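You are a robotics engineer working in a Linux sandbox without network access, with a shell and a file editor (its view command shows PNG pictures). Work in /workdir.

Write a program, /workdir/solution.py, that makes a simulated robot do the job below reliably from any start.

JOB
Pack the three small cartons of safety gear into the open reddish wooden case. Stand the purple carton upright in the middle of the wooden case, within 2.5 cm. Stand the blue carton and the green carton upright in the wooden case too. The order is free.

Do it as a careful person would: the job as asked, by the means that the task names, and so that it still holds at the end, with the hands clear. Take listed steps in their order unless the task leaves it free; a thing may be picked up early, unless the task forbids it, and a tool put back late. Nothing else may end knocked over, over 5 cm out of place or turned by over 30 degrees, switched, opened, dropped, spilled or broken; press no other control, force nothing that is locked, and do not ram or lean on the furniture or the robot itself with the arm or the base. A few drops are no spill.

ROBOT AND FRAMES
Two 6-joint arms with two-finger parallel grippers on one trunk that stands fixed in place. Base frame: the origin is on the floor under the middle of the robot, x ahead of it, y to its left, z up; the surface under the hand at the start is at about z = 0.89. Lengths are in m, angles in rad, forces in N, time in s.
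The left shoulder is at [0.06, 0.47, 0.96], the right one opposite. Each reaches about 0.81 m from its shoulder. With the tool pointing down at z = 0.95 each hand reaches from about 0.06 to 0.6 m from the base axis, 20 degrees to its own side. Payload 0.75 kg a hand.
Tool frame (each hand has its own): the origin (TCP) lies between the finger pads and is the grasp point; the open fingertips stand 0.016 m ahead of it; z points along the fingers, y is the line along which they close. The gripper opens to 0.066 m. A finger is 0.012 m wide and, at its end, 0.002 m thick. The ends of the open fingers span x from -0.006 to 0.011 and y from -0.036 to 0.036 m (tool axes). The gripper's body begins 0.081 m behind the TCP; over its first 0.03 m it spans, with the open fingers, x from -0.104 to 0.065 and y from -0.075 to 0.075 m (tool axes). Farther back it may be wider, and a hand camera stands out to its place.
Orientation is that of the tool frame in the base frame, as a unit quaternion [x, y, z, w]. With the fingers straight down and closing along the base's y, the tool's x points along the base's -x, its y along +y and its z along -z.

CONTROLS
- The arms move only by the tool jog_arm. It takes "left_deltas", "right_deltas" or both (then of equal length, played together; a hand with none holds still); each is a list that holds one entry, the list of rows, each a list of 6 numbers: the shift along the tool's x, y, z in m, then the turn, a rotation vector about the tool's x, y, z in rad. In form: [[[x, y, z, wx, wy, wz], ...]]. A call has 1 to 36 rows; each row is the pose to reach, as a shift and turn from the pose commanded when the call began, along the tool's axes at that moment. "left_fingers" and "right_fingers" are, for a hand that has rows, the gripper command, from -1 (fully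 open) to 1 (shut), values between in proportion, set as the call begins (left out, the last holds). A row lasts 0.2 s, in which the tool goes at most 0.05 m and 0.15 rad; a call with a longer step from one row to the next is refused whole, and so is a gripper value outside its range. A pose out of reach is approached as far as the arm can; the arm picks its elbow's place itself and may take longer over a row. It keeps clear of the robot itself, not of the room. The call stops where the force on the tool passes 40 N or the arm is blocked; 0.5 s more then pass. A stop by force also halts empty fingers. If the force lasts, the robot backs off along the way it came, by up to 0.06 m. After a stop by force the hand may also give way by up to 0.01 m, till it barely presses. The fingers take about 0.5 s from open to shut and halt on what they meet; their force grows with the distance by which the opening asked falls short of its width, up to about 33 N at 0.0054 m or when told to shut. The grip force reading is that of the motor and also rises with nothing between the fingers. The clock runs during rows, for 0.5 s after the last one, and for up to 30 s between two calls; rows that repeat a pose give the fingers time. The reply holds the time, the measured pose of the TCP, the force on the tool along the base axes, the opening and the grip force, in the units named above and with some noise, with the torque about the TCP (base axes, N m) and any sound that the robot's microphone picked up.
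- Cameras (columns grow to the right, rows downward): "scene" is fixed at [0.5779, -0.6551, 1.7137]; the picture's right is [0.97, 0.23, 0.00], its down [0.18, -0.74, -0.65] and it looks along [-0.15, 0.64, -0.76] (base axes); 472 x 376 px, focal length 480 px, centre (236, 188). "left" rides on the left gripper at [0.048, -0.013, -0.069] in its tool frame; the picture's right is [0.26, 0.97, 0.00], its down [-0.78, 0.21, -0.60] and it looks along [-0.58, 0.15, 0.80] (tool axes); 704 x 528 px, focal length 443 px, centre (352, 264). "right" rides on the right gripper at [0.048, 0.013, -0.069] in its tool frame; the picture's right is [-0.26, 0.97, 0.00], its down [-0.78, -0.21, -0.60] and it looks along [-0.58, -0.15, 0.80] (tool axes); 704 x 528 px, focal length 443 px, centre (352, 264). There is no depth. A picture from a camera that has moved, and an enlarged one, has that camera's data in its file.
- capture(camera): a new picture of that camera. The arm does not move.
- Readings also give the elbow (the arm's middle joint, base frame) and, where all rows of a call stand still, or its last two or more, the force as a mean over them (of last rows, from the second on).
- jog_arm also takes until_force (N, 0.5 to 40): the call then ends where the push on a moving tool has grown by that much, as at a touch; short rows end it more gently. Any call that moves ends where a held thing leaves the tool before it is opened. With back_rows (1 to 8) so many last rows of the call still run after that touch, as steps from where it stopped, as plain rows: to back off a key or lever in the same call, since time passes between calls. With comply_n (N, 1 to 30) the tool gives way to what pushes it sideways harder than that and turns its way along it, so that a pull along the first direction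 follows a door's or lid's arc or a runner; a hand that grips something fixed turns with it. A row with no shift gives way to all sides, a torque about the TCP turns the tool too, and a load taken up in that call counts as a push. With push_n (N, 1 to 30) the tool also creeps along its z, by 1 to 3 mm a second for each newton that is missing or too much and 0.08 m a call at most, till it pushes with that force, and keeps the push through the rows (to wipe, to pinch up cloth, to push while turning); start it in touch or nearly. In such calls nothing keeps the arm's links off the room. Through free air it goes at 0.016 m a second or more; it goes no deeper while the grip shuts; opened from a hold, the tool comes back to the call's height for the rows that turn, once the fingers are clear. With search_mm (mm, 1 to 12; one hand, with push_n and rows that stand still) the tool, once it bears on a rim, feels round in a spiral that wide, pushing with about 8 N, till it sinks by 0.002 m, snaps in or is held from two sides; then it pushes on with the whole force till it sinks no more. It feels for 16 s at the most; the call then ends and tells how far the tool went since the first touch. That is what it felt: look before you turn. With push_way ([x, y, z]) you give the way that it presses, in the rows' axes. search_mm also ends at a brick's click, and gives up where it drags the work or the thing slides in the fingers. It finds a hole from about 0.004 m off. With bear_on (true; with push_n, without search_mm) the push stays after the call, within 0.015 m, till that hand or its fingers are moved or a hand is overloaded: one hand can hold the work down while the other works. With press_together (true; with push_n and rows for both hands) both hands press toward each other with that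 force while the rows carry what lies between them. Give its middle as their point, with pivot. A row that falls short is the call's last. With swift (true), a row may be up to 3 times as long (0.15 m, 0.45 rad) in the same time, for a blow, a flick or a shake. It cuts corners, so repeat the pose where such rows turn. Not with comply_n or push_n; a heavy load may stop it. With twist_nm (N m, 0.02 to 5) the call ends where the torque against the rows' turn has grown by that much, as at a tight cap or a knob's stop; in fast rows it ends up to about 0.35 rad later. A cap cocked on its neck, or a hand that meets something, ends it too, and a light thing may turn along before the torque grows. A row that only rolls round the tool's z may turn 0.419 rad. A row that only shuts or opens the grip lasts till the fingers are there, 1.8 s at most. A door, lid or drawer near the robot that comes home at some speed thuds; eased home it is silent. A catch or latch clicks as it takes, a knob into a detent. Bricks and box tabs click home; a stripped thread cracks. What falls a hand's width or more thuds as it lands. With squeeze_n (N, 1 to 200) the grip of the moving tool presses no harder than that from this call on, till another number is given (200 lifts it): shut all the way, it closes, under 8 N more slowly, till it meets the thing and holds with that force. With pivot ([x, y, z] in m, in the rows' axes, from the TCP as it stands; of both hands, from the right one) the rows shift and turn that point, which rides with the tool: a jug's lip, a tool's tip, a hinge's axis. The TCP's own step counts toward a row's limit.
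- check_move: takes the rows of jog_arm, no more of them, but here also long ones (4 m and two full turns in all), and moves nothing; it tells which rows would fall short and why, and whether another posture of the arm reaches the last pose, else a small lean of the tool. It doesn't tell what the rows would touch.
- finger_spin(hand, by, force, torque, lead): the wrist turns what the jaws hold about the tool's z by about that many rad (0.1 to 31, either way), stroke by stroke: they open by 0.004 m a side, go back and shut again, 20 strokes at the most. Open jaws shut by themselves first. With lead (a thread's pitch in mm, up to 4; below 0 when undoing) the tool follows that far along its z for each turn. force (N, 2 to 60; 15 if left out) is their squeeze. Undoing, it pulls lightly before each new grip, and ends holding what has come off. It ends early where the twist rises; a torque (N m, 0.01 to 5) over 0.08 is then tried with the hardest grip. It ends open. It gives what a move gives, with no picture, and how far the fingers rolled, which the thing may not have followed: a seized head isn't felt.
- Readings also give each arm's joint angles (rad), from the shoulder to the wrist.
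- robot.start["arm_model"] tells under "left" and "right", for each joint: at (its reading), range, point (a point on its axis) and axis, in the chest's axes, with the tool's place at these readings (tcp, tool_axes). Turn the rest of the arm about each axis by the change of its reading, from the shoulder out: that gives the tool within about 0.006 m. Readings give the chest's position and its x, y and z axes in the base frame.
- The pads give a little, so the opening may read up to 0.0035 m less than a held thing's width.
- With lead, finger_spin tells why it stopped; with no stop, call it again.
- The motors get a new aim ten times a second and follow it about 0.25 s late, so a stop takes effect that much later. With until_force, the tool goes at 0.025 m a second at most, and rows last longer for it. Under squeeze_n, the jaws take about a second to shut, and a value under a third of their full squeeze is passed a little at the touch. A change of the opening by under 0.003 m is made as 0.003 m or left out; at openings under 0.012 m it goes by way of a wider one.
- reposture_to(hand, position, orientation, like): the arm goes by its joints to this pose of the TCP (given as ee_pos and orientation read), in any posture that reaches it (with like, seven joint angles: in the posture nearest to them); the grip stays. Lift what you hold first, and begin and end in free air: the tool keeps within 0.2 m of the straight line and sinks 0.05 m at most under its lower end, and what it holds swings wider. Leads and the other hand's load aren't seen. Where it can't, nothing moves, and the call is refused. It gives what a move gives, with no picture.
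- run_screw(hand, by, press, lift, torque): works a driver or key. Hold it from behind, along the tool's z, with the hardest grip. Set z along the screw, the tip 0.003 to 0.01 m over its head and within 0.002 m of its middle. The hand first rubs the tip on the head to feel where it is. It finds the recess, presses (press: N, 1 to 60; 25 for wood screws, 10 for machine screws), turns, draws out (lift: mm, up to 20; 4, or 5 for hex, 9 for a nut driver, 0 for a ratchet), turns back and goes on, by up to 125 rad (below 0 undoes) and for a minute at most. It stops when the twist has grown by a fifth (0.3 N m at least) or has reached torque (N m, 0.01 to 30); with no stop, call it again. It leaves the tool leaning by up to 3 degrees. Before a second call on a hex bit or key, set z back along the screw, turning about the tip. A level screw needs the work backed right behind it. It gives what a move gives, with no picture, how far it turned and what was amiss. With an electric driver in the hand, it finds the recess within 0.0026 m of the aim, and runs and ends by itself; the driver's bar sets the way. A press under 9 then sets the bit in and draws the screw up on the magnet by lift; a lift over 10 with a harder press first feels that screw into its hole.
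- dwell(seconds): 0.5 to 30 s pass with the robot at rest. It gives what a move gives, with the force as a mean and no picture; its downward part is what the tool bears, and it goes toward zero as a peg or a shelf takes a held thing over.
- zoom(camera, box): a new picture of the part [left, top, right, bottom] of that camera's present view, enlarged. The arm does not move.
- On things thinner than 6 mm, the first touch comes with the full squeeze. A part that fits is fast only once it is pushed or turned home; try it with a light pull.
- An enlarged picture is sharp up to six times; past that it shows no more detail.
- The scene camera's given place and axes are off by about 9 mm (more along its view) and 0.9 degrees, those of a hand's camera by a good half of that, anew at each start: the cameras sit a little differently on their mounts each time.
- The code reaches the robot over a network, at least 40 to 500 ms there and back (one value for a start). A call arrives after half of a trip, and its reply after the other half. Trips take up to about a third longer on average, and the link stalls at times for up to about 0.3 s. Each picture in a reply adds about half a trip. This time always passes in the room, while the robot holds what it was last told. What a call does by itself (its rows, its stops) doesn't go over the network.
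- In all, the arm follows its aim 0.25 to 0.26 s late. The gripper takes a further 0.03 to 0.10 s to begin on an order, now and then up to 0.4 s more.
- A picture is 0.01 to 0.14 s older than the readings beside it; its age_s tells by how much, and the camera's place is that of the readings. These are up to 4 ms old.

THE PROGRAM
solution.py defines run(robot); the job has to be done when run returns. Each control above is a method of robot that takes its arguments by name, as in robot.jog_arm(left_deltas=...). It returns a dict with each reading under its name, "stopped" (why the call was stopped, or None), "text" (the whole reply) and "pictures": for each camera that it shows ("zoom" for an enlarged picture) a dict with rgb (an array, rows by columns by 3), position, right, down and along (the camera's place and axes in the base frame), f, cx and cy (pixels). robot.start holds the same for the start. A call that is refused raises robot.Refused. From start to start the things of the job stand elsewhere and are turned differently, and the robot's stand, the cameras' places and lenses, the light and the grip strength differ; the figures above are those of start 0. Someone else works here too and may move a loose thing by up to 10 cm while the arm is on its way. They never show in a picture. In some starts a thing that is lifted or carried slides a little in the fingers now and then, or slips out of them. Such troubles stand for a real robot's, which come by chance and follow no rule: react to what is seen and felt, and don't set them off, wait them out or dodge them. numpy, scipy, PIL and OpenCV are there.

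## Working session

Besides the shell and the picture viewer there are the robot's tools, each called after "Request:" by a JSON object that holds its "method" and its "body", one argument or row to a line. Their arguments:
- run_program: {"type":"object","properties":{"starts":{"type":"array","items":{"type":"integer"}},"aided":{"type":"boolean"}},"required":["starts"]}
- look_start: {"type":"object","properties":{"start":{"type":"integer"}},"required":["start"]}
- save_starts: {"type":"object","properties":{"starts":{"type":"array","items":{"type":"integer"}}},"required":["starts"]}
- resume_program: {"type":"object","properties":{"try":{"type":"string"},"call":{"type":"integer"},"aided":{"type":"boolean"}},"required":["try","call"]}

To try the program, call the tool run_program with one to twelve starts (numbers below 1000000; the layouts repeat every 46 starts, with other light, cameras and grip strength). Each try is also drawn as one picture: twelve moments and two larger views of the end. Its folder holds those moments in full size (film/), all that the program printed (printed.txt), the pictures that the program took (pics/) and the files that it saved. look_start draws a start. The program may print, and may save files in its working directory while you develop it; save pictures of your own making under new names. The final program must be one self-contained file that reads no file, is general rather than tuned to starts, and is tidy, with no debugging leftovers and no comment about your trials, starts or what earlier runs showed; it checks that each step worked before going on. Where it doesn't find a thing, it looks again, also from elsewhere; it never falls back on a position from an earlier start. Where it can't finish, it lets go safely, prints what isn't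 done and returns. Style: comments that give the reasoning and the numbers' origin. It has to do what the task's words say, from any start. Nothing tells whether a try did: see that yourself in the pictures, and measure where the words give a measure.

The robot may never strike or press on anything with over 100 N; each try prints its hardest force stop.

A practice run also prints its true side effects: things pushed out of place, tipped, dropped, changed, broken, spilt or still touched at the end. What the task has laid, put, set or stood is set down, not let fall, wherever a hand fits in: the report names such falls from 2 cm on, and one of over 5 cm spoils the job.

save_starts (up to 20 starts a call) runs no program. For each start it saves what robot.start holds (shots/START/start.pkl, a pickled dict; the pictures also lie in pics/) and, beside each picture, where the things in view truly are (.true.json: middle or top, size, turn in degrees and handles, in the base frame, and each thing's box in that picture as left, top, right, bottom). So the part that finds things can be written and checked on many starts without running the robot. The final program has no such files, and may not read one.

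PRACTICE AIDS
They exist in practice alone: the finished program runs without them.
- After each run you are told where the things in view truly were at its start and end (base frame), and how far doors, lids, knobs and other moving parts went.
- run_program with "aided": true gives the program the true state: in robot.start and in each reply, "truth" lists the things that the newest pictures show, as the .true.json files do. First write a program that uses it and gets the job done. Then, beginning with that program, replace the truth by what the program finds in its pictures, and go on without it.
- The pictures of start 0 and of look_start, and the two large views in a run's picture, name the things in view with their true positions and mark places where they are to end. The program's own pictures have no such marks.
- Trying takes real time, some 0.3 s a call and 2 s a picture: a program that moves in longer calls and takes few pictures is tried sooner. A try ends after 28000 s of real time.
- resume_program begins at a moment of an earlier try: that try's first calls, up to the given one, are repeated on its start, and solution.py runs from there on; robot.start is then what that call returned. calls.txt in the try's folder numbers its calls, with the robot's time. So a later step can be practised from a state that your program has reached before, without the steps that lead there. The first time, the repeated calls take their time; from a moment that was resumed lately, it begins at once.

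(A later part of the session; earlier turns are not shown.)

```bash
cd /workdir && cat src/1_geometry.py src/4_plan.py
```

```text
"""Pack three cartons upright into the wooden case, the purple one in its middle.

The readings are some degrees off, so the program keeps one estimate (a Kalman filter) of
the things' poses together with the errors of the joints and of the cameras, and feeds it
with the outlines of the cartons, the case and its own fingers. A small search picks the
order, the arm, the lean of the hand and the spot for each carton. Every step is checked in
a new picture, and the plan is made anew from what is seen.

Poses are 4 x 4 matrices in the base frame; lengths are in m and angles in rad.
"""
import functools
import itertools
from collections import namedtuple

import cv2
import numpy as np
from numpy.linalg import inv, norm
from scipy.spatial.transform import Rotation

# ---------------------------------------------------------------------------- the things

BENCH = 0.89                                # height of the work surface
CARTON = np.array([0.075, 0.040, 0.100])    # width, thickness, height; only 0.040 fits the jaws
BORDER = 0.006                              # strip of colour round the label on a carton's top
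CASE = np.array([0.200, 0.280, 0.070])      # outside measures
WALL = 0.010                                # thickness of the case's walls and floor
FLOOR = BENCH + WALL
RIM = BENCH + CASE[2]
CARTONS = ("purple", "blue", "green")
THINGS = ("case",) + CARTONS
SIZE = {"case": CASE, **{name: CARTON for name in CARTONS}}

# ----------------------------------------------------------------------------- the robot

SIDE = {"left": 1, "right": -1}
OTHER = {"left": "right", "right": "left"}
# Link measures: robot.start["arm_model"] with every joint turned back to zero.
SHOULDER = {hand: np.array([0.06, 0.47 * side, 0.96]) for hand, side in SIDE.items()}
UPPER_ARM = np.array([0.0596, 0.0, 0.3])
FOREARM = 0.3
HAND = 0.2
# The stretched arm puts the wrist 0.606 from the shoulder. The straighter the elbow, the more
# of the joints' friction is read as a force along the arm: up to 35 N with the wrist at 0.575,
# and the 40 N that stop a move from 0.585 on.
REACH = 0.575
JAWS = 0.066
DEG = np.pi / 180


def shift(xyz):
    xyz = np.asarray(xyz, float)
    pose = np.tile(np.eye(4), xyz.shape[:-1] + (1, 1))
    pose[..., :3, 3] = xyz
    return pose


def turn(axis, angle):
    """Turn about the axis "x", "y" or "z"."""
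    angle = np.asarray(angle, float)
    i, j = {"x": (1, 2), "y": (2, 0), "z": (0, 1)}[axis]
    pose = np.tile(np.eye(4), angle.shape + (1, 1))
    pose[..., i, i] = pose[..., j, j] = np.cos(angle)
    pose[..., j, i] = np.sin(angle)
    pose[..., i, j] = -np.sin(angle)
    return pose


HALF_TURNS = turn("z", [0, np.pi])


def to_pose(step):
    """Pose from a shift and a rotation vector, the form of jog_arm's rows."""
    step = np.asarray(step, float)
    pose = shift(step[..., :3])
    pose[..., :3, :3] = Rotation.from_rotvec(step[..., 3:]).as_matrix()
    return pose


def to_step(pose):
    spin = Rotation.from_matrix(pose[..., :3, :3]).as_rotvec()
    return np.concatenate([pose[..., :3, 3], spin], -1)


def apply(pose, points):
    return points @ np.swapaxes(pose[..., :3, :3], -1, -2) + pose[..., None, :3, 3]


def wrap(angle):
    return (angle + np.pi) % (2 * np.pi) - np.pi


def yaw_of(pose):
    """Heading of a carton or a hand, read from its y axis, which stays about level in both."""
    return np.arctan2(-pose[..., 0, 1], pose[..., 1, 1])


def lean_of(pose):
    """How far a hand's fingers lean from straight down towards its heading."""
    return np.arctan2(-pose[..., 2, 0], -pose[..., 2, 2])


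def hand_pose(xyz, heading, lean, bank=0):
    """Fingers down, then leant so that they point towards the heading. The line along which
    the jaws close is level, or rises by the bank."""
    return shift(xyz) @ turn("z", heading) @ turn("x", bank) @ turn("y", np.pi - lean)


def joints_of(hand, reply):
    """The six moving joints, with the left arm's mirrored ones signed like the right's."""
    side = -SIDE[hand]
    return np.array(reply[hand + "_joint angles"])[[0, 1, 3, 4, 5, 6]] * [side, 1, 1, side, 1, side]


def forward(hand, q):
    q = np.moveaxis(np.asarray(q), -1, 0)
    return (shift(SHOULDER[hand]) @ turn("z", q[0]) @ turn("y", q[1]) @ shift(UPPER_ARM)
            @ turn("y", q[2]) @ shift([0, 0, FOREARM])
            @ turn("z", q[3]) @ turn("y", q[4]) @ turn("z", q[5]) @ shift([0, 0, HAND]))


def wrist_of(hand, pose):
    return pose[..., :3, 3] - HAND * pose[..., :3, 2] - SHOULDER[hand]


def inverse(hand, pose):
    """Joints for a pose, elbow up and wrist bent downward; too far gives a straight arm."""
    wrist = wrist_of(hand, pose)
    upper, crank = norm(UPPER_ARM), np.arctan2(UPPER_ARM[0], UPPER_ARM[2])
    cosine = ((wrist ** 2).sum(-1) - upper ** 2 - FOREARM ** 2) / (2 * upper * FOREARM)
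    bend = np.arccos(np.clip(cosine, -1, 1))
    waist = np.arctan2(wrist[..., 1], wrist[..., 0])
    shoulder = (np.arctan2(norm(wrist[..., :2], axis=-1), wrist[..., 2]) - crank
                - np.arctan2(FOREARM * np.sin(bend), upper + FOREARM * np.cos(bend)))
    rest = turn("y", -(shoulder + bend + crank)) @ turn("z", -waist) @ pose
    return np.stack([waist, shoulder, bend + crank,
                     np.arctan2(rest[..., 1, 2], rest[..., 0, 2]),
                     np.arccos(np.clip(rest[..., 2, 2], -1, 1)),
                     np.arctan2(rest[..., 2, 1], -rest[..., 2, 0])], -1)


def joint_room(q):
    """Least angle left to a joint's end. The ends are arm_model's, less 5 degrees for the
    joints' errors; the wrist also keeps from stretching, where its two rolls line up, and
    from turning over."""
    low = np.array([-120, -99, 20, -120, 15, -168]) * DEG
    high = np.array([120, 65, 165, 120, 121, 168]) * DEG
    return np.minimum(q - low, high - q).min(-1)


def within_reach(hand, pose):
    """The pose, with the hand leant away from the shoulder as far as the wrist lies out of
    reach. That keeps the TCP in its place; what 25 degrees leave over, it is drawn in."""
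    line, fingers = pose[..., :3, 3] - SHOULDER[hand], pose[..., :3, 2]
    span = norm(line, axis=-1, keepdims=True)
    bent = np.arccos(np.clip((line * fingers).sum(-1, keepdims=True) / span, -1, 1))
    most = np.arccos(np.clip((span ** 2 + HAND ** 2 - REACH ** 2) / (2 * span * HAND), -1, 1))
    axis = np.cross(fingers, line)
    spin = axis / (norm(axis, axis=-1, keepdims=True) + 1e-12) * np.clip(bent - most, 0, 25 * DEG)
    pose = pose.copy()
    pose[..., :3, :3] = Rotation.from_rotvec(spin).as_matrix() @ pose[..., :3, :3]
    wrist = wrist_of(hand, pose)
    out = norm(wrist[..., :2], axis=-1, keepdims=True)
    excess = np.maximum(out - np.sqrt(np.maximum(REACH ** 2 - wrist[..., 2:] ** 2, 0.01)), 0)
    return shift(-wrist * [1, 1, 0] * excess / out) @ pose


def finger_section(z, opening):
    """Corners (low x, high x, inner y, outer y) of the finger on the +y side at this z.
    A finger is a wedge; the two sections were measured in the hand cameras' pictures."""
    tip = np.array([-0.0022, 0.0076, 0.0, 0.0022])          # at z = 0.0164
    root = np.array([-0.0217, 0.0195, 0.0052, 0.0255])      # at z = -0.040
    return tip + (root - tip) * (0.0164 - z) / 0.0564 + np.array([0, 0, 0.5, 0.5]) * opening


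def gripper_balls(opening):
    """The hand as balls (x, y, z, radius in the tool frame), within the stated spans."""
    balls = []
    for z in (0.016, 0.004, -0.008, -0.02, -0.035, -0.05, -0.065):
        low, high, _, outer = finger_section(z, opening)
        across = (low, high) if z > -0.01 else (low, (low + high) / 2, high)
        balls += [(x, side * outer, z, 0) for x in across for side in (1, -1)]
    balls += [(x, y, -0.094, 0.014) for x in (-0.022, 0.022)
              for y in (-0.064, -0.032, 0, 0.032, 0.064)]                   # the jaws' rail
    balls += [(0.054, y, -0.078, 0.012) for y in (-0.013, 0.013)]           # the camera
    balls += [(-0.075, 0, -0.1, 0.034)]                                     # block opposite it
    balls += [(0, 0, z, 0.036) for z in (-0.13, -0.165, -0.2)]              # the wrist
    return np.array(balls)


def case_walls(pose):
    """The four walls as (pose, size)."""
    walls = []
    for axis, side in itertools.product((0, 1), (1, -1)):
        size = CASE.copy()
        size[axis] = WALL
        walls.append((pose @ shift(side * (CASE - size) / 2), size))
    return walls


def in_case(case, xyz):
    return bool((np.abs(apply(inv(case), np.array([xyz]))[0, :2]) < CASE[:2] / 2 - WALL).all())


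def half_height(pose, size=CARTON):
    return np.abs(pose[..., 2, :3]) @ size / 2


# ------------------------------------------------------------------------------ planning
# Costs are in one rough unit of risk: 1 is a gap of 15 mm, about three times the error
# that is left of a hand's place; beyond HOPELESS a move is not made.

HOPELESS = 60
DETOUR = 7              # setting a carton down on the way, to take it anew
MIDDLE = 0.025          # the job's tolerance for the purple carton

Grip = namedtuple("Grip", "hand pose cost")     # pose: the hand in the upright carton's frame
Move = namedtuple("Move", "name grip source target")

# Straight down and central is the safest grip. What counts most is the room for a slide: how
# far the fingertips reach down from the carton's top. Leaning the hand adds up to 0.19 of
# reach, but lowers the camera towards the rim, which only a shallower grip makes up for.
GRIPS = [Grip(hand, hand_pose([-back, 0, CARTON[2] / 2 - depth], 0, lean * DEG),
              (lean / 50) ** 2 + back / 0.02 + np.exp((3 * SLIDE - depth - 0.016 * np.cos(lean * DEG)) / 0.008))
         for hand in SIDE for lean in (0, 15, 30, 40, 50, 60, 75)
         for depth in (0.04, 0.033, 0.026, 0.018) for back in (0, 0.015)]

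# The carton's outline in plan, as balls at a height that meets both walls and cartons.
FOOTPRINT = np.array([(x, 0, -0.02, 0.02) for x in (-0.0175, 0, 0.0175)]
                     + [(x, y, -0.02, 0) for x in (-0.0375, 0.0375) for y in (-0.02, 0.02)])


def parked(hand, facing=None):
    """Near its own shoulder, out of the other arm's way, with the camera on the work."""
    place = np.array([0.28, 0.38 * SIDE[hand], 1.15])
    x, y, _ = ([0.55, 0, RIM] if facing is None else facing) - place
    return hand_pose(place, np.arctan2(y, x), 35 * DEG)


def gaps(points, name, pose):
    """Distance from points to a carton or to the case's walls; below zero inside them."""
    local = np.abs(apply(inv(pose), points))
    if name == "case":
        ring = (local[..., :2] - (CASE[:2] - WALL) / 2).max(-1)
        out = np.stack([np.abs(ring) - WALL / 2, local[..., 2] - CASE[2] / 2], -1)
    else:
        out = local - CARTON / 2
    return norm(np.maximum(out, 0), axis=-1) + np.minimum(out.max(-1), 0)


def risk(gap):
    return np.exp(np.minimum((0.015 - gap) / 0.005, 20))


def strain(hand, tool):
    """Cost of a pose for the arm, which needs room for corrections and for the way up."""
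    room = np.minimum(*(joint_room(inverse(hand, shift([0, 0, up]) @ tool)) for up in (0, 0.04)))
    apart = norm(tool[..., :3, 3] - parked(OTHER[hand])[:3, 3], axis=-1)
    return (np.exp((norm(wrist_of(hand, tool), axis=-1) - REACH + 0.006) / 0.004)
            + 6 * np.exp(-room / (4 * DEG)) + np.exp((0.24 - apart) / 0.015))


class Stances:
    """The cost of each grip on a carton at each spot. Taking it there and leaving it there
    are the same movement, so one table serves for both."""

    def __init__(self, spots, grips, extra=0):
        self.spots = spots
        hand = gripper_balls(0.056)
        self.radii = np.r_[hand[:, 3], FOOTPRINT[:, 3], FOOTPRINT[:, 3]]
        self.plain = np.full((len(spots), len(grips)), np.inf)
        balls = []
        for k, grip in enumerate(grips):
            tool = spots @ grip.pose
            cost = strain(grip.hand, tool) + extra
            fine = cost < HOPELESS
            body, foot = apply(tool[fine], hand[:, :3]), apply(spots[fine], FOOTPRINT[:, :3])
            self.plain[fine, k] = cost[fine] + risk((body[..., 2] - hand[:, 3]).min(-1) - BENCH)
            # At the end of its reach the hand leans as it rises, and the carton's base swings out.
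            high = shift([0, 0, CARTON[2]]) @ tool[fine]
            base = apply(inv(grip.pose), np.array([[0, 0, -CARTON[2] / 2]]))
            swung = apply(within_reach(grip.hand, high), base) - apply(high, base)
            balls.append(np.concatenate([body, foot, foot + swung], 1))
        self.balls = np.concatenate(balls)
        self.risks = {}

    def costs(self, obstacles):
        table = self.plain.T.copy()
        fine = np.isfinite(table)
        for name, pose in obstacles.items():
            key = name == "case", pose.tobytes()
            if key not in self.risks:
                self.risks[key] = risk((gaps(self.balls, name, pose) - self.radii).min(-1))
            table[fine] += self.risks[key]
        return table.T


def spots_at(places, frame, height, count):
    """Upright cartons at these places of a frame, each at so many headings."""
    yaws = turn("z", np.arange(count) * 2 * np.pi / count)
    spots = (frame @ shift(np.c_[places, np.zeros(len(places))])[:, None] @ yaws).reshape(-1, 4, 4)
    spots[:, 2, 3] = height + CARTON[2] / 2
    return spots


def goal_stances(name, case, grips):
    if name == "purple":
        # Where the middle is hard to reach, half of the tolerance may be spent.
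        ring = np.arange(8) * np.pi / 4
        places = np.r_[[[0, 0]], np.c_[np.cos(ring), np.sin(ring)] * MIDDLE / 2]
        return Stances(spots_at(places, case, FLOOR, 24), grips, np.repeat([0] + [5] * 8, 24))
    # The others go along the walls, 6 to 30 mm from them, and leave the middle free.
    grid = itertools.product(np.arange(-6, 7) * 0.01, np.arange(-10, 11) * 0.01)
    spots = spots_at([place for place in grid if norm(place) > 0.058], case, FLOOR, 24)
    corners = apply(inv(case) @ spots, EDGE_FROM * CARTON)[..., :2]
    room = (CASE[:2] / 2 - WALL - np.abs(corners)).min((1, 2))
    return Stances(spots[(room > 0.006) & (room < 0.03)], grips)


def bench_stances(case, places, grips):
    """Spots for a stop on the way: where cartons have stood, and between there and the case."""
    corners = apply(case, EDGE_FROM * CASE)[:, :2]
    hull = cv2.convexHull(np.array([*places, *corners], np.float32))
    grid = itertools.product(np.arange(0.2, 0.8, 0.035), np.arange(-0.6, 0.6, 0.035))
    places = [place for place in [*places, *grid]
              if cv2.pointPolygonTest(hull, tuple(map(float, place)), True) > -0.001
              and not in_case(case, [*place, BENCH])]
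    return Stances(spots_at(places, np.eye(4), BENCH, 12), grips)


class Planner:
    """Searches the orders and a few spots for each carton, since one that stands in the
    case may bar the hand's way to the next, and one on the bench the way to its neighbour."""

    def __init__(self, world, places, failures):
        self.poses, self.places, self.failures = world.standing(), places, failures
        self.middles = {name: world.pose(name)[:3, 3] for name in CARTONS}
        self.held = next((name for name in CARTONS if world.holder[name]), None)
        self.grips, self.price = GRIPS, np.array([grip.cost for grip in GRIPS])
        if self.held:
            # The grip that a hand has is one more in the tables, but not one to choose.
            self.grips = GRIPS + [Grip(world.holder[self.held], inv(world.local(self.held)), 0)]
            self.price = np.r_[self.price, np.inf]
        self.sources = {name: Stances(pose @ HALF_TURNS, self.grips)
                        for name, pose in self.poses.items() if name != "case"}
        middle, sides = (goal_stances(name, self.poses["case"], self.grips) for name in CARTONS[:2])
        self.goals = {"purple": middle, "blue": sides, "green": sides}

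    def bench(self):
        return bench_stances(self.poses["case"], self.places, self.grips)

    def carry(self, name):
        """A short way to a stop gives the carton less time to slip."""
        return norm(self.bench.spots[:, :3, 3] - self.middles[name], axis=1, keepdims=True) / 0.2

    def grudge(self, name):
        """Each move that went wrong makes its arm and lean dearer, so that others get tried."""
        failed = [move.grip for move in self.failures if move.name == name]
        return np.array([sum(grip.hand == other.hand and abs(lean_of(grip.pose) - lean_of(other.pose)) < 0.1
                             for other in failed) for grip in self.grips])

    def options(self, name, poses):
        """Up to eight (cost, first move, final spot), the spots some way apart."""
        others = {other: pose for other, pose in poses.items() if other != name}
        if name == self.held:
            take = np.where(np.isinf(self.price), 0, np.inf)[None]
        else:
            take = self.sources[name].costs(others) + self.price + self.grudge(name)
        leave = self.goals[name].costs(others) + self.grudge(name)
        total = leave + take.min(0)
        stop = None
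        if total.min() > DETOUR + 3:
            bench = self.bench.costs({other: pose for other, pose in others.items()
                                      if pose is self.poses.get(other)})
            first = bench + take.min(0) + DETOUR + self.carry(name)
            # The second grip may come from either end: six of the twelve headings further on.
            turned = np.roll(bench.reshape(-1, 12, len(self.grips)), 6, 1).reshape(bench.shape)
            both = first.min(1)[:, None] + np.minimum(bench, turned) + self.price
            if (both + leave.min(0)).min() < total.min():
                stop = (both + leave.min(0)).min(1).argmin()
                total = leave + both[stop]
        spots, found = self.goals[name].spots, []
        while len(found) < 8 and total.min() < np.inf:
            spot, k = np.unravel_index(total.argmin(), total.shape)
            cost, target = total[spot, k], spots[spot]
            if stop is not None:
                k, target = first[stop].argmin(), self.bench.spots[stop]
            source = None if name == self.held else self.sources[name].spots[take[:, k].argmin()]
            found.append((cost, Move(name, self.grips[k], source, target), spots[spot]))
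            total[norm(spots[:, :2, 3] - spots[spot, :2, 3], axis=1) < 0.025] = np.inf
        return found

    def search(self, poses, todo, limit=np.inf):
        """(cost, first move) of the cheapest way to pack these cartons for under the limit.
        A carton that cannot be packed counts as hopeless, and the others still go in."""
        best = min(HOPELESS * len(todo), limit), None
        names = [self.held] if self.held in todo else todo
        choices = [option for name in names for option in self.options(name, poses)]
        for cost, move, final in sorted(choices, key=lambda option: option[0]):
            if cost < min(best[0], HOPELESS):
                rest = [name for name in todo if name != move.name]
                cost += self.search({**poses, move.name: final}, rest, best[0] - cost)[0]
                if cost < best[0] - 1e-6:
                    best = cost, move
        return best

    def first_move(self, todo):
        """The next move; a held carton that has no way into the case goes back on the bench."""
        move = self.search(self.poses, todo)[1]
        if self.held and not move:
            stop = (self.bench.costs(self.poses) + 5 * self.carry(self.held))[:, -1].argmin()
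            return Move(self.held, self.grips[-1], None, self.bench.spots[stop])
        return move
```

```bash
cd /workdir && cat src/5_arm.py src/3_world.py
```

```text
# -------------------------------------------------------------------------------- moving

CLEAR = FLOOR + CARTON[2] + 0.025               # all that moves sideways stays above this
BRISK, CAREFUL, GENTLE = 0.035, 0.02, 0.008     # m a row of 0.2 s; turns go at 3.5 rad per m
SQUEEZE = 16                                    # N: half the full grip, which would crush a carton


class Setback(Exception):
    """A step did not work out as planned; the job goes on from what is then seen."""


def column(pose, start, end):
    """Poses straight over this one, from one height above it to another."""
    count = 2 + int(abs(end - start) / 0.005)
    return shift(np.linspace([0, 0, start], [0, 0, end], count)) @ pose


def swing(hand, start, end):
    """Poses that take the wrist round the shoulder. The heading is counted from the arm's own
    direction, so that the wrist never winds up to its stop."""
    def measures(pose):
        wrist = wrist_of(hand, pose)
        waist = np.arctan2(wrist[1], wrist[0])
        return [waist, norm(wrist[:2]), pose[2, 3], wrap(yaw_of(pose) - waist), lean_of(pose),
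                np.arcsin(pose[2, 1])]

    def poses_with(lean):
        poses = hand_pose(np.zeros(3), waist + heading, lean, bank)
        poses[:, :3, 3] = SHOULDER[hand] + HAND * poses[:, :3, 2]
        poses[:, :2, 3] += np.c_[out * np.cos(waist), out * np.sin(waist)]
        poses[:, 2, 3] = height
        return poses

    waist, out, height, heading, lean, bank = np.linspace(measures(start), measures(end), 60).T
    # The rolls cannot follow through a stretched wrist, so the fingers dip under the forearm's
    # line, on a parabola that nowhere comes nearer to it than 20 degrees.
    forearm = np.pi - inverse(hand, poses_with(lean))[:, 1:3].sum(1)
    return poses_with(np.minimum(lean, forearm - 20 * DEG + heading ** 2 / (40 * DEG)))


def distance(one, other):
    """How far apart two poses are, a turn counted by how far it swings the hand's body."""
    step = to_step(inv(one) @ other)
    return np.maximum(norm(step[..., :3], axis=-1), norm(step[..., 3:], axis=-1) / 3.5)


def lag(hand, q, way):
    """How far the joints come to rest off their aim, after going each this way (1 or -1):
    the sag under the arm's weight, less the friction. Both were fitted to the readings; in
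    the shoulder they grow with how far out the wrist is."""
    out = norm(wrist_of(hand, forward(hand, q))[:2])
    sag = np.array([0, 4.5 * out - 0.7, 0.4, 0, 0, 0])
    friction = np.array([0.14, 1.3 * out + 0.6, 0.35, 0.1, 0.17, 0.2])
    return (sag - way * friction) * DEG


class Arm:
    """Takes a hand to true poses, making up for the joints' errors and their lag."""

    def __init__(self, robot, world, hand):
        self.robot, self.world, self.hand = robot, world, hand
        self.aim = forward(hand, world.joints[hand])    # rows count from the commanded pose
        self.lost = True                                # that pose is known only roughly
        self.way = np.ones(6)                           # the way that each joint last went
        self.trim = np.zeros((2, 6))                    # this arm's own further lag, either way

    def pose(self):
        return self.world.tool(self.hand)

    def load(self):
        return next((name for name in CARTONS if self.world.holder[name] == self.hand), None)

    def command(self, control, **arguments):
        try:
            reply = control(**arguments)
        except self.robot.Refused as refusal:
            raise Setback(f"the {self.hand} arm refused a move: {refusal}") from None
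        self.world.read(reply)
        if reply["stopped"] or "out of reach" in reply["text"]:
            self.aim, self.lost = forward(self.hand, self.world.joints[self.hand]), True
            raise Setback(f"the {self.hand} arm was {reply['stopped'] or 'unable to reach a pose'}")

    def jog(self, aims, **options):
        rows = to_step(inv(self.aim) @ np.array(aims)).tolist()
        self.command(self.robot.jog_arm, **{self.hand + "_deltas": [rows]}, **options)
        self.aim = aims[-1]

    def joints_for(self, poses):
        """The readings at which the hand truly is at these poses."""
        return inverse(self.hand, poses) - self.world.block(("joints", self.hand))

    def take_aim(self, pose):
        """Command a pose close by outright, so that the rows' origin is known exactly."""
        goal, side = self.joints_for(within_reach(self.hand, pose)), -SIDE[self.hand]
        aim = forward(self.hand, goal - lag(self.hand, goal, 0))
        self.command(self.robot.reposture_to, hand=self.hand, position=aim[:3, 3].tolist(),
                     orientation=Rotation.from_matrix(aim[:3, :3]).as_quat().tolist(),
                     like=np.insert(goal * [side, 1, 1, side, 1, side], 2, 0).tolist())
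        self.aim, self.lost = aim, False

    def follow(self, poses, pace, learn=True):
        """Go through these poses at this pace and, in free air, learn from the miss."""
        poses = within_reach(self.hand, poses)
        along = np.cumsum(distance(np.r_[self.pose()[None], poses[:-1]], poses))
        marks = np.linspace(0, along[-1], 1 + int(np.ceil(along[-1] / pace + 1e-6)))[1:]
        goals = self.joints_for(poses[np.searchsorted(along, marks - 1e-9)])
        reached, aims = self.world.joints[self.hand], [self.aim]
        for goal in goals:
            moving = np.abs(goal - reached) > 0.1 * DEG
            self.way = np.where(moving, np.sign(goal - reached), self.way)
            reached = np.where(moving, goal, reached)
            ways = np.array([self.way < 0, self.way > 0])
            aim = forward(self.hand, goal - lag(self.hand, goal, self.way) - (ways * self.trim).sum(0))
            # 0.04 stays within a row's limits of 0.05 m and 0.15 rad.
            count = 1 + int(distance(aims[-1], aim) / 0.04)
            aims += list(aims[-1] @ to_pose(np.linspace(0, to_step(inv(aims[-1]) @ aim), count + 1)[1:]))
        # Twenty rows turn by less than half a turn, which a rotation vector can hold.
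        for part in np.array_split(aims[1:], 1 + (len(aims) - 2) // 20):
            self.jog(part)
        if learn and not self.lost:
            # A degree at most, so that a hand that is held back pushes with a few N only.
            miss = self.world.joints[self.hand] - goals[-1]
            self.trim = np.clip(self.trim + 0.8 * ways * miss, -DEG, DEG)

    def settle(self, pose, within=0.003):
        pose = within_reach(self.hand, pose)
        for _ in range(4):
            if distance(self.pose(), pose) < within:
                return
            self.follow(pose[None], CAREFUL)
        if distance(self.pose(), pose) > within + 0.006:
            raise Setback(f"the {self.hand} hand does not get to its place")

    def lack(self, poses):
        """How much higher the hand and its load must be, to pass over the standing things."""
        balls = gripper_balls(JAWS)
        lowest = (apply(poses, balls[:, :3])[..., 2] - balls[:, 3]).min(-1)
        if self.load():
            carton = poses @ self.world.local(self.load())
            doubt = min(2 * self.world.hang_sigma(self.load()), 3 * SLIDE)
            lowest = np.minimum(lowest, carton[..., 2, 3] - half_height(carton) - doubt)
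        return np.maximum(CLEAR - lowest, 0)

    def hoist(self, poses):
        return shift(self.lack(poses)[..., None] * [0, 0, 1]) @ poses

    def rise(self):
        for _ in range(3):
            if self.lack(self.pose()) < 0.008:
                return
            self.follow(column(self.pose(), 0, self.lack(self.pose())), CAREFUL)
        raise Setback(f"the {self.hand} hand does not get clear")

    def travel(self, pose):
        """Up, and over everything to this pose or to the clear height above it."""
        self.rise()
        end = within_reach(self.hand, self.hoist(pose))
        way = self.hoist(swing(self.hand, self.pose(), end))
        if self.lost:
            self.take_aim(way[0])
        if distance(self.pose(), end) > 0.01:
            self.follow(way, CAREFUL if self.load() else BRISK)

    def lower(self, pose):
        """Straight down to a pose, after lining up over it."""
        height = self.pose()[2, 3] - pose[2, 3]
        self.settle(shift([0, 0, height]) @ pose, 0.004)
        self.follow(column(pose, height, 0), GENTLE, learn=False)
        if self.pose()[2, 3] > pose[2, 3] + 0.018:
            raise Setback(f"the {self.hand} hand has met something on its way down")

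    def touch_down(self, pose):
        """Step down until the hand stays behind, near this pose's height. The force reading is
        mostly friction, while the soft arm presses with only 0.5 N for each mm held back."""
        level = self.pose()[2, 3] - pose[2, 3]
        while level > -0.025:
            before, level = self.pose()[2, 3], level - 0.007
            self.follow(shift([[0, 0, level]]) @ pose, GENTLE, learn=False)
            height = self.pose()[2, 3] - pose[2, 3]
            if before - self.pose()[2, 3] < 0.003 and height > level + 0.005:
                return height
        return -np.inf

    def fingers(self, opening):
        """Open to a width; zero shuts the fingers as far as the gentle squeeze lets them."""
        self.jog([self.aim] * 3, squeeze_n=SQUEEZE, **{self.hand + "_fingers": 1 - 2 * opening / JAWS})

    def gripping(self):
        """The opening may read 0.0035 less than what is held."""
        return -0.006 < self.world.opening[self.hand] - CARTON[1] < 0.003

# -------------------------------------------------------------------------- the estimate

# The three ways in which a carton can rest: upright, on its narrow side and flat.
POSTURES = (np.eye(4), turn("y", np.pi / 2), turn("x", np.pi / 2))
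# Sigmas of a thing's pose, along and about the base's axes: one that rests somewhere near ...
RESTING = np.array([0.03, 0.03, 0.0005, 0.003, 0.003, 20 * DEG])
# ... and, in the tool's axes, one between the pads, which fix y and the turns about x and z.
HELD = np.array([0.004, 0.001, 0.004, 1 * DEG, 6 * DEG, 1 * DEG])
SLIDE = 0.015       # sigma of a slide in the fingers; three of them take a carton out


class World:
    """Kalman filter over the things' poses and the robot's errors, six numbers to a block.

    A thing's block is a small step about its middle, along the axes of the base or of the
    hand that holds it. "play" is what constant joint errors leave unexplained of a hand's
    pose; it starts afresh with each picture.
    """

    def __init__(self, start):
        blocks = ["scene", "play", *THINGS] + [(kind, hand) for kind in ("joints", "mount") for hand in SIDE]
        self.slot = {block: slice(6 * k, 6 * k + 6) for k, block in enumerate(blocks)}
        self.mean = np.zeros(6 * len(blocks))
        self.spread = np.zeros((len(self.mean),) * 2)
        self.anchor = dict.fromkeys(THINGS)
        self.holder = dict.fromkeys(THINGS)
        self.lying = dict.fromkeys(THINGS, 0)       # odds that a thing lies rather than stands
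        self.calibrated = dict.fromkeys(SIDE, False)
        self.given = {camera: self.stated_pose(shot) for camera, shot in start["pictures"].items()}
        self.red = {camera: red_gain(shot["rgb"]) for camera, shot in start["pictures"].items()}
        self.joints, self.opening = {}, {}
        self.read(start)
        # The cameras' sigmas are the stated ones. The stated 2 to 6 degrees of the hand arise
        # mostly in the three small joints of the wrist.
        self.reset("scene", [0.007, 0.007, 0.011] + [0.7 * DEG] * 3)
        for hand in SIDE:
            self.given[hand] = inv(forward(hand, self.joints[hand])) @ self.given[hand]
            self.reset(("mount", hand), [0.004, 0.004, 0.006] + [0.4 * DEG] * 3)
            self.reset(("joints", hand), np.array([0.9, 0.9, 1.0, 2.2, 2.2, 2.5]) * DEG)

    @staticmethod
    def stated_pose(shot):
        pose = shift(shot["position"])
        pose[:3, :3] = Rotation.from_matrix(np.c_[shot["right"], shot["down"], shot["along"]]).as_matrix()
        return pose

    def read(self, reply):
        for hand in SIDE:
            if hand + "_joint angles" in reply:
                self.joints[hand] = joints_of(hand, reply)
                self.opening[hand] = reply[hand + "_opening"]

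    def reset(self, block, sigmas):
        slot = self.slot[block]
        self.mean[slot] = 0
        self.spread[slot, :] = self.spread[:, slot] = 0
        self.loosen(block, sigmas)

    def loosen(self, block, sigmas):
        slot = self.slot[block]
        self.spread[slot, slot] += np.diag(np.square(sigmas))

    def block(self, block, state=None):
        return (self.mean if state is None else state)[..., self.slot[block]]

    def tool(self, hand, state=None):
        """Where the hand truly is."""
        return forward(hand, self.joints[hand] + self.block(("joints", hand), state))

    def camera(self, camera, state=None):
        if camera == "scene":
            return self.given[camera] @ to_pose(self.block("scene", state))
        return (self.tool(camera, state) @ to_pose(self.block("play", state)) @ self.given[camera]
                @ to_pose(self.block(("mount", camera), state)))

    def local(self, name, state=None):
        """A thing's pose in the frame of the base, or of the hand that holds it."""
        middle = self.anchor[name][:3, 3]
        return shift(middle) @ to_pose(self.block(name, state)) @ shift(-middle) @ self.anchor[name]

    def pose(self, name, state=None):
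        if self.holder[name] is None:
            return self.local(name, state)
        return (self.tool(self.holder[name], state) @ to_pose(self.block("play", state))
                @ self.local(name, state))

    def known(self):
        return [name for name in THINGS if self.anchor[name] is not None]

    def missing(self):
        return [name for name in THINGS if self.anchor[name] is None]

    def standing(self, but=None):
        return {name: self.pose(name) for name in self.known() if name != but and not self.holder[name]}

    def view(self, camera, name, state=None):
        if name == "fingers":
            return inv(self.given[camera] @ to_pose(self.block(("mount", camera), state)))
        return inv(self.camera(camera, state)) @ self.pose(name, state)

    def linearise(self, camera, name, state):
        """A thing's view, and how that changes with the state."""
        view = self.view(camera, name, state)
        nudged = self.view(camera, name, state + 1e-5 * np.eye(len(state)))
        return view, to_step(inv(view) @ nudged).T / 1e-5

    def expect(self, camera, name):
        view, slope = self.linearise(camera, name, self.mean)
        return view, slope @ self.spread @ slope.T + 1e-8 * np.eye(6)

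    def absorb(self, camera, name, picture, fit):
        """Iterated Kalman update with the edges of a fit."""
        stiffness, pull = fit.match.normal_equations(picture, fit.view)
        state = self.mean
        for _ in range(3):
            view, slope = self.linearise(camera, name, state)
            gain = self.spread @ slope.T @ inv(np.eye(6) + stiffness @ slope @ self.spread @ slope.T)
            off = to_step(inv(fit.view) @ view) - slope @ (state - self.mean)
            state = self.mean - gain @ (pull + stiffness @ off)
        self.mean = state
        self.spread = self.spread - gain @ stiffness @ slope @ self.spread
        self.spread = (self.spread + self.spread.T) / 2

    def rest(self, name, pose, sigmas=RESTING):
        """Take a thing to rest at about this pose, squarely on the bench or the case's floor."""
        pose = pose.copy()
        axis = np.abs(pose[2, :3]).argmax()
        lean = np.cross(pose[:3, axis] * np.sign(pose[2, axis]), [0, 0, 1])
        spin = Rotation.from_rotvec(lean * np.arcsin(min(norm(lean), 1)) / (norm(lean) + 1e-12))
        pose[:3, :3] = spin.as_matrix() @ pose[:3, :3]
        packed = name != "case" and "case" in self.known() and in_case(self.pose("case"), pose[:3, 3])
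        pose[2, 3] = (FLOOR if packed else BENCH) + half_height(pose, SIZE[name])
        self.anchor[name], self.holder[name] = pose, None
        self.reset(name, sigmas)

    def hold(self, name, hand):
        """Take a carton to be gripped: the pads have centred it and squared it to themselves."""
        pose = inv(self.tool(hand)) @ self.pose(name)
        pose[:3, :3] = Rotation.align_vectors([[0, np.sign(pose[1, 1]), 0]],
                                              [pose[:3, 1]])[0].as_matrix() @ pose[:3, :3]
        pose[1, 3] = 0
        self.anchor[name], self.holder[name], self.lying[name] = pose, hand, 0
        self.reset(name, HELD)

    def allow_slide(self, name):
        """A carton that has been lifted or carried may have slid down and turned."""
        self.loosen(name, HELD * [1, 0.3, 1, 0.3, 1, 0.3])
        down = np.r_[SLIDE * self.tool(self.holder[name])[2, :3], 0, 0, 0]
        self.spread[self.slot[name], self.slot[name]] += np.outer(down, down)

    def hang_sigma(self, name):
        """How unsure it is how far down a held carton hangs."""
        up = np.r_[self.tool(self.holder[name])[2, :3], 0, 0, 0]
        return np.sqrt(up @ self.spread[self.slot[name], self.slot[name]] @ up)

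    def face(self, name, like):
        """A carton looks the same after half a turn: name its axes to match this pose."""
        self.anchor[name] = max(self.anchor[name] @ HALF_TURNS,
                                key=lambda pose: np.trace(pose[:3, :3].T @ like[:3, :3]))

    def forget(self, name):
        """From above, upright and on the narrow side look much alike, so history decides: a
        carton that was dropped may well lie, one that is missed perhaps, and no other."""
        if name != "case":
            self.lying[name] = 1 if self.holder[name] else max(self.lying[name], 0.75)
        self.anchor[name] = self.holder[name] = None

    def doubt(self, name):
        """A thing that was not seen where it should be may have been nudged."""
        self.loosen(name, RESTING / 3)

    def screens(self, camera, name):
        """The boxes that may hide part of a thing from this camera."""
        boxes = []
        for other in self.known():
            if other != name:
                view = self.view(camera, other)
                boxes += case_walls(view) if other == "case" else [(view, CARTON)]
        return [(view, size + 0.003) for view, size in boxes]

    def prepare(self, camera, shot, shrink):
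        picture = Picture(shot, shrink, self.red[camera])
        if camera != "scene":
            picture.hide_fingers(self.view(camera, "fingers"), self.opening[camera],
                                 1 + (4 if self.calibrated[camera] else 24) // shrink)
        picture.sort_colours({name: self.view(camera, name) for name in self.known()})
        return picture

    def observe(self, camera, shot):
        """Bring the estimate up to date with a picture; returns the things that it confirms."""
        self.reset("play", [0.001] * 3 + [0.2 * DEG] * 3)
        if camera != "scene":
            # The joints' errors drift a little with posture and load.
            self.loosen(("joints", camera), np.array([0.03, 0.04, 0.05, 0.12, 0.12, 0.12]) * DEG)
            self.calibrate(camera, Picture(shot))
        prepared = functools.cache(lambda shrink: self.prepare(camera, shot, shrink))
        picture, seen = prepared(1), []
        order = sorted(THINGS, key=lambda name: -picture.masks[name].sum())
        for name in order:
            if name in self.known():
                # Close up, a pixel would be finer than the cartons are true to their shape.
                away = norm(np.maximum(np.abs(eye_of(self.view(camera, name))) - SIZE[name] / 2, 0))
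                shrink = 1 if name == "case" or away > 0.12 else 2 if away > 0.06 else 4
                if self.follow(camera, name, prepared(shrink)):
                    seen.append(name)
        for name in order:
            if name not in seen and not self.holder[name]:
                if self.search(camera, name, picture):
                    seen.append(name)
                elif name in self.known() and self.vacated(camera, name, picture):
                    self.forget(name)
        self.mean[self.slot["play"]] = 0
        return seen

    def calibrate(self, hand, picture):
        """The open fingers' outline tells how the camera sits on the hand."""
        if not self.calibrated[hand] and self.opening[hand] > JAWS - 0.002:
            fit = picture.fit_fingers(*self.expect(hand, "fingers"), JAWS)
            if fit and fit.agree > 0.8 and fit.surprise < 30:
                self.absorb(hand, "fingers", picture, fit)
                self.calibrated[hand] = True

    def follow(self, camera, name, picture):
        """Look for a thing where it is expected. Chance exceeds a surprise of 25 (six degrees
        of freedom) less than once in a thousand times; beyond that the thing has moved."""
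        if picture.masks[name].sum() < 40:
            return False
        fit = picture.fit(name, *self.expect(camera, name), self.screens(camera, name))
        if not fit or fit.surprise > 25 or fit.agree < 0.6 or fit.clash > 0.15:
            return False
        # The less a pose was expected, the more of the outline has to speak for it.
        if fit.whole < 0.1 + 0.015 * fit.surprise:
            return False
        self.absorb(camera, name, picture, fit)
        return True

    def search(self, camera, name, picture):
        """Look for a thing wherever its colour shows on the bench. A new pose is taken only
        if much of the outline is seen and no other pose explains the picture as well."""
        eye = self.camera(camera)
        labels, stats, centres = picture.blobs[name]
        # Colour that the thing does not explain, if it is where it was thought to be.
        stray = picture.masks[name].copy()
        if name in self.known():
            stray &= cv2.dilate(picture.fill_box(self.view(camera, name), SIZE[name]), np.ones((7, 7))) == 0
        before = self.anchor[name], self.mean.copy(), self.spread.copy()
        sigmas = RESTING * ([2, 2, 1, 1, 1, 1] if name == "case" else [1, 1, 8, 1, 1, 1])
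        spots = []
        for blob in 1 + np.argsort(-stats[1:, cv2.CC_STAT_AREA])[:4]:
            ray = eye[:3, :3] @ np.r_[(centres[blob] - picture.centre) / picture.f, 1]
            depth = (BENCH + 0.05 - eye[2, 3]) / min(ray[2], -1e-3)
            spot = eye[:3, 3] + depth * ray
            # It must show at least half as much as the smallest face.
            area = stats[blob, cv2.CC_STAT_AREA] * (depth / picture.f) ** 2
            if (self.plausible(name, spot) and area > np.sort(SIZE[name])[:2].prod() / 2
                    and stray[labels == blob].mean() > 0.1):
                spots.append(spot)
        fits = []
        for posture in POSTURES if self.lying[name] else POSTURES[:1]:
            odds = 1 if posture is POSTURES[0] else self.lying[name]
            for spot, yaw in itertools.product(spots, np.arange(4) * np.pi / 4):
                self.rest(name, shift(spot) @ turn("z", yaw) @ posture, sigmas)
                fit = picture.fit(name, *self.expect(camera, name), self.screens(camera, name))
                if fit and fit.surprise < 30 and fit.clash < 0.12:
                    fits.append((odds * fit.agree * np.sqrt(fit.whole) - fit.clash, fit))
        self.anchor[name], self.mean, self.spread = before
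        if not fits:
            return False
        merit, best = max(fits, key=lambda entry: entry[0])
        rival = max((other for other, fit in fits if self.differ(fit.view, best.view)), default=0)
        if best.agree < 0.7 or best.whole < 0.4 or rival > 0.9 * merit:
            return False
        self.rest(name, eye @ best.view)
        self.absorb(camera, name, picture, best)
        return True

    def plausible(self, name, spot):
        """In the arms' range, and not much over the stated 0.1 from where the thing was."""
        if name in self.known():
            return norm((spot - self.pose(name)[:3, 3])[:2]) < 0.2
        return 0.15 < spot[0] < 0.95 and abs(spot[1]) < 0.6

    @staticmethod
    def differ(one, other):
        """Whether two poses of a box differ by more than noise and the box's symmetry."""
        between = inv(one) @ other
        return norm(between[:3, 3]) > 0.03 or np.abs(np.diag(between)[:3]).min() < np.cos(20 * DEG)

    def vacated(self, camera, name, picture):
        """Whether the picture shows bare wood where the thing was thought to be."""
        inner = np.array(list(itertools.product(np.linspace(-0.4, 0.4, 5), repeat=3))) * SIZE[name]
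        points = apply(self.view(camera, name), inner)
        pixels = picture.project(points)
        pixels = pixels[(points[:, 2] > 0.02) & picture.inside(pixels)
                        & ~blocked(points, self.screens(camera, name))]
        bare = picture.wood if name == "case" else picture.wood | picture.masks["case"]
        count, own = picture.at(bare, pixels).sum(), picture.at(picture.masks[name], pixels).sum()
        return count > 25 and count > 0.6 * len(pixels) and own < 0.1 * count
```

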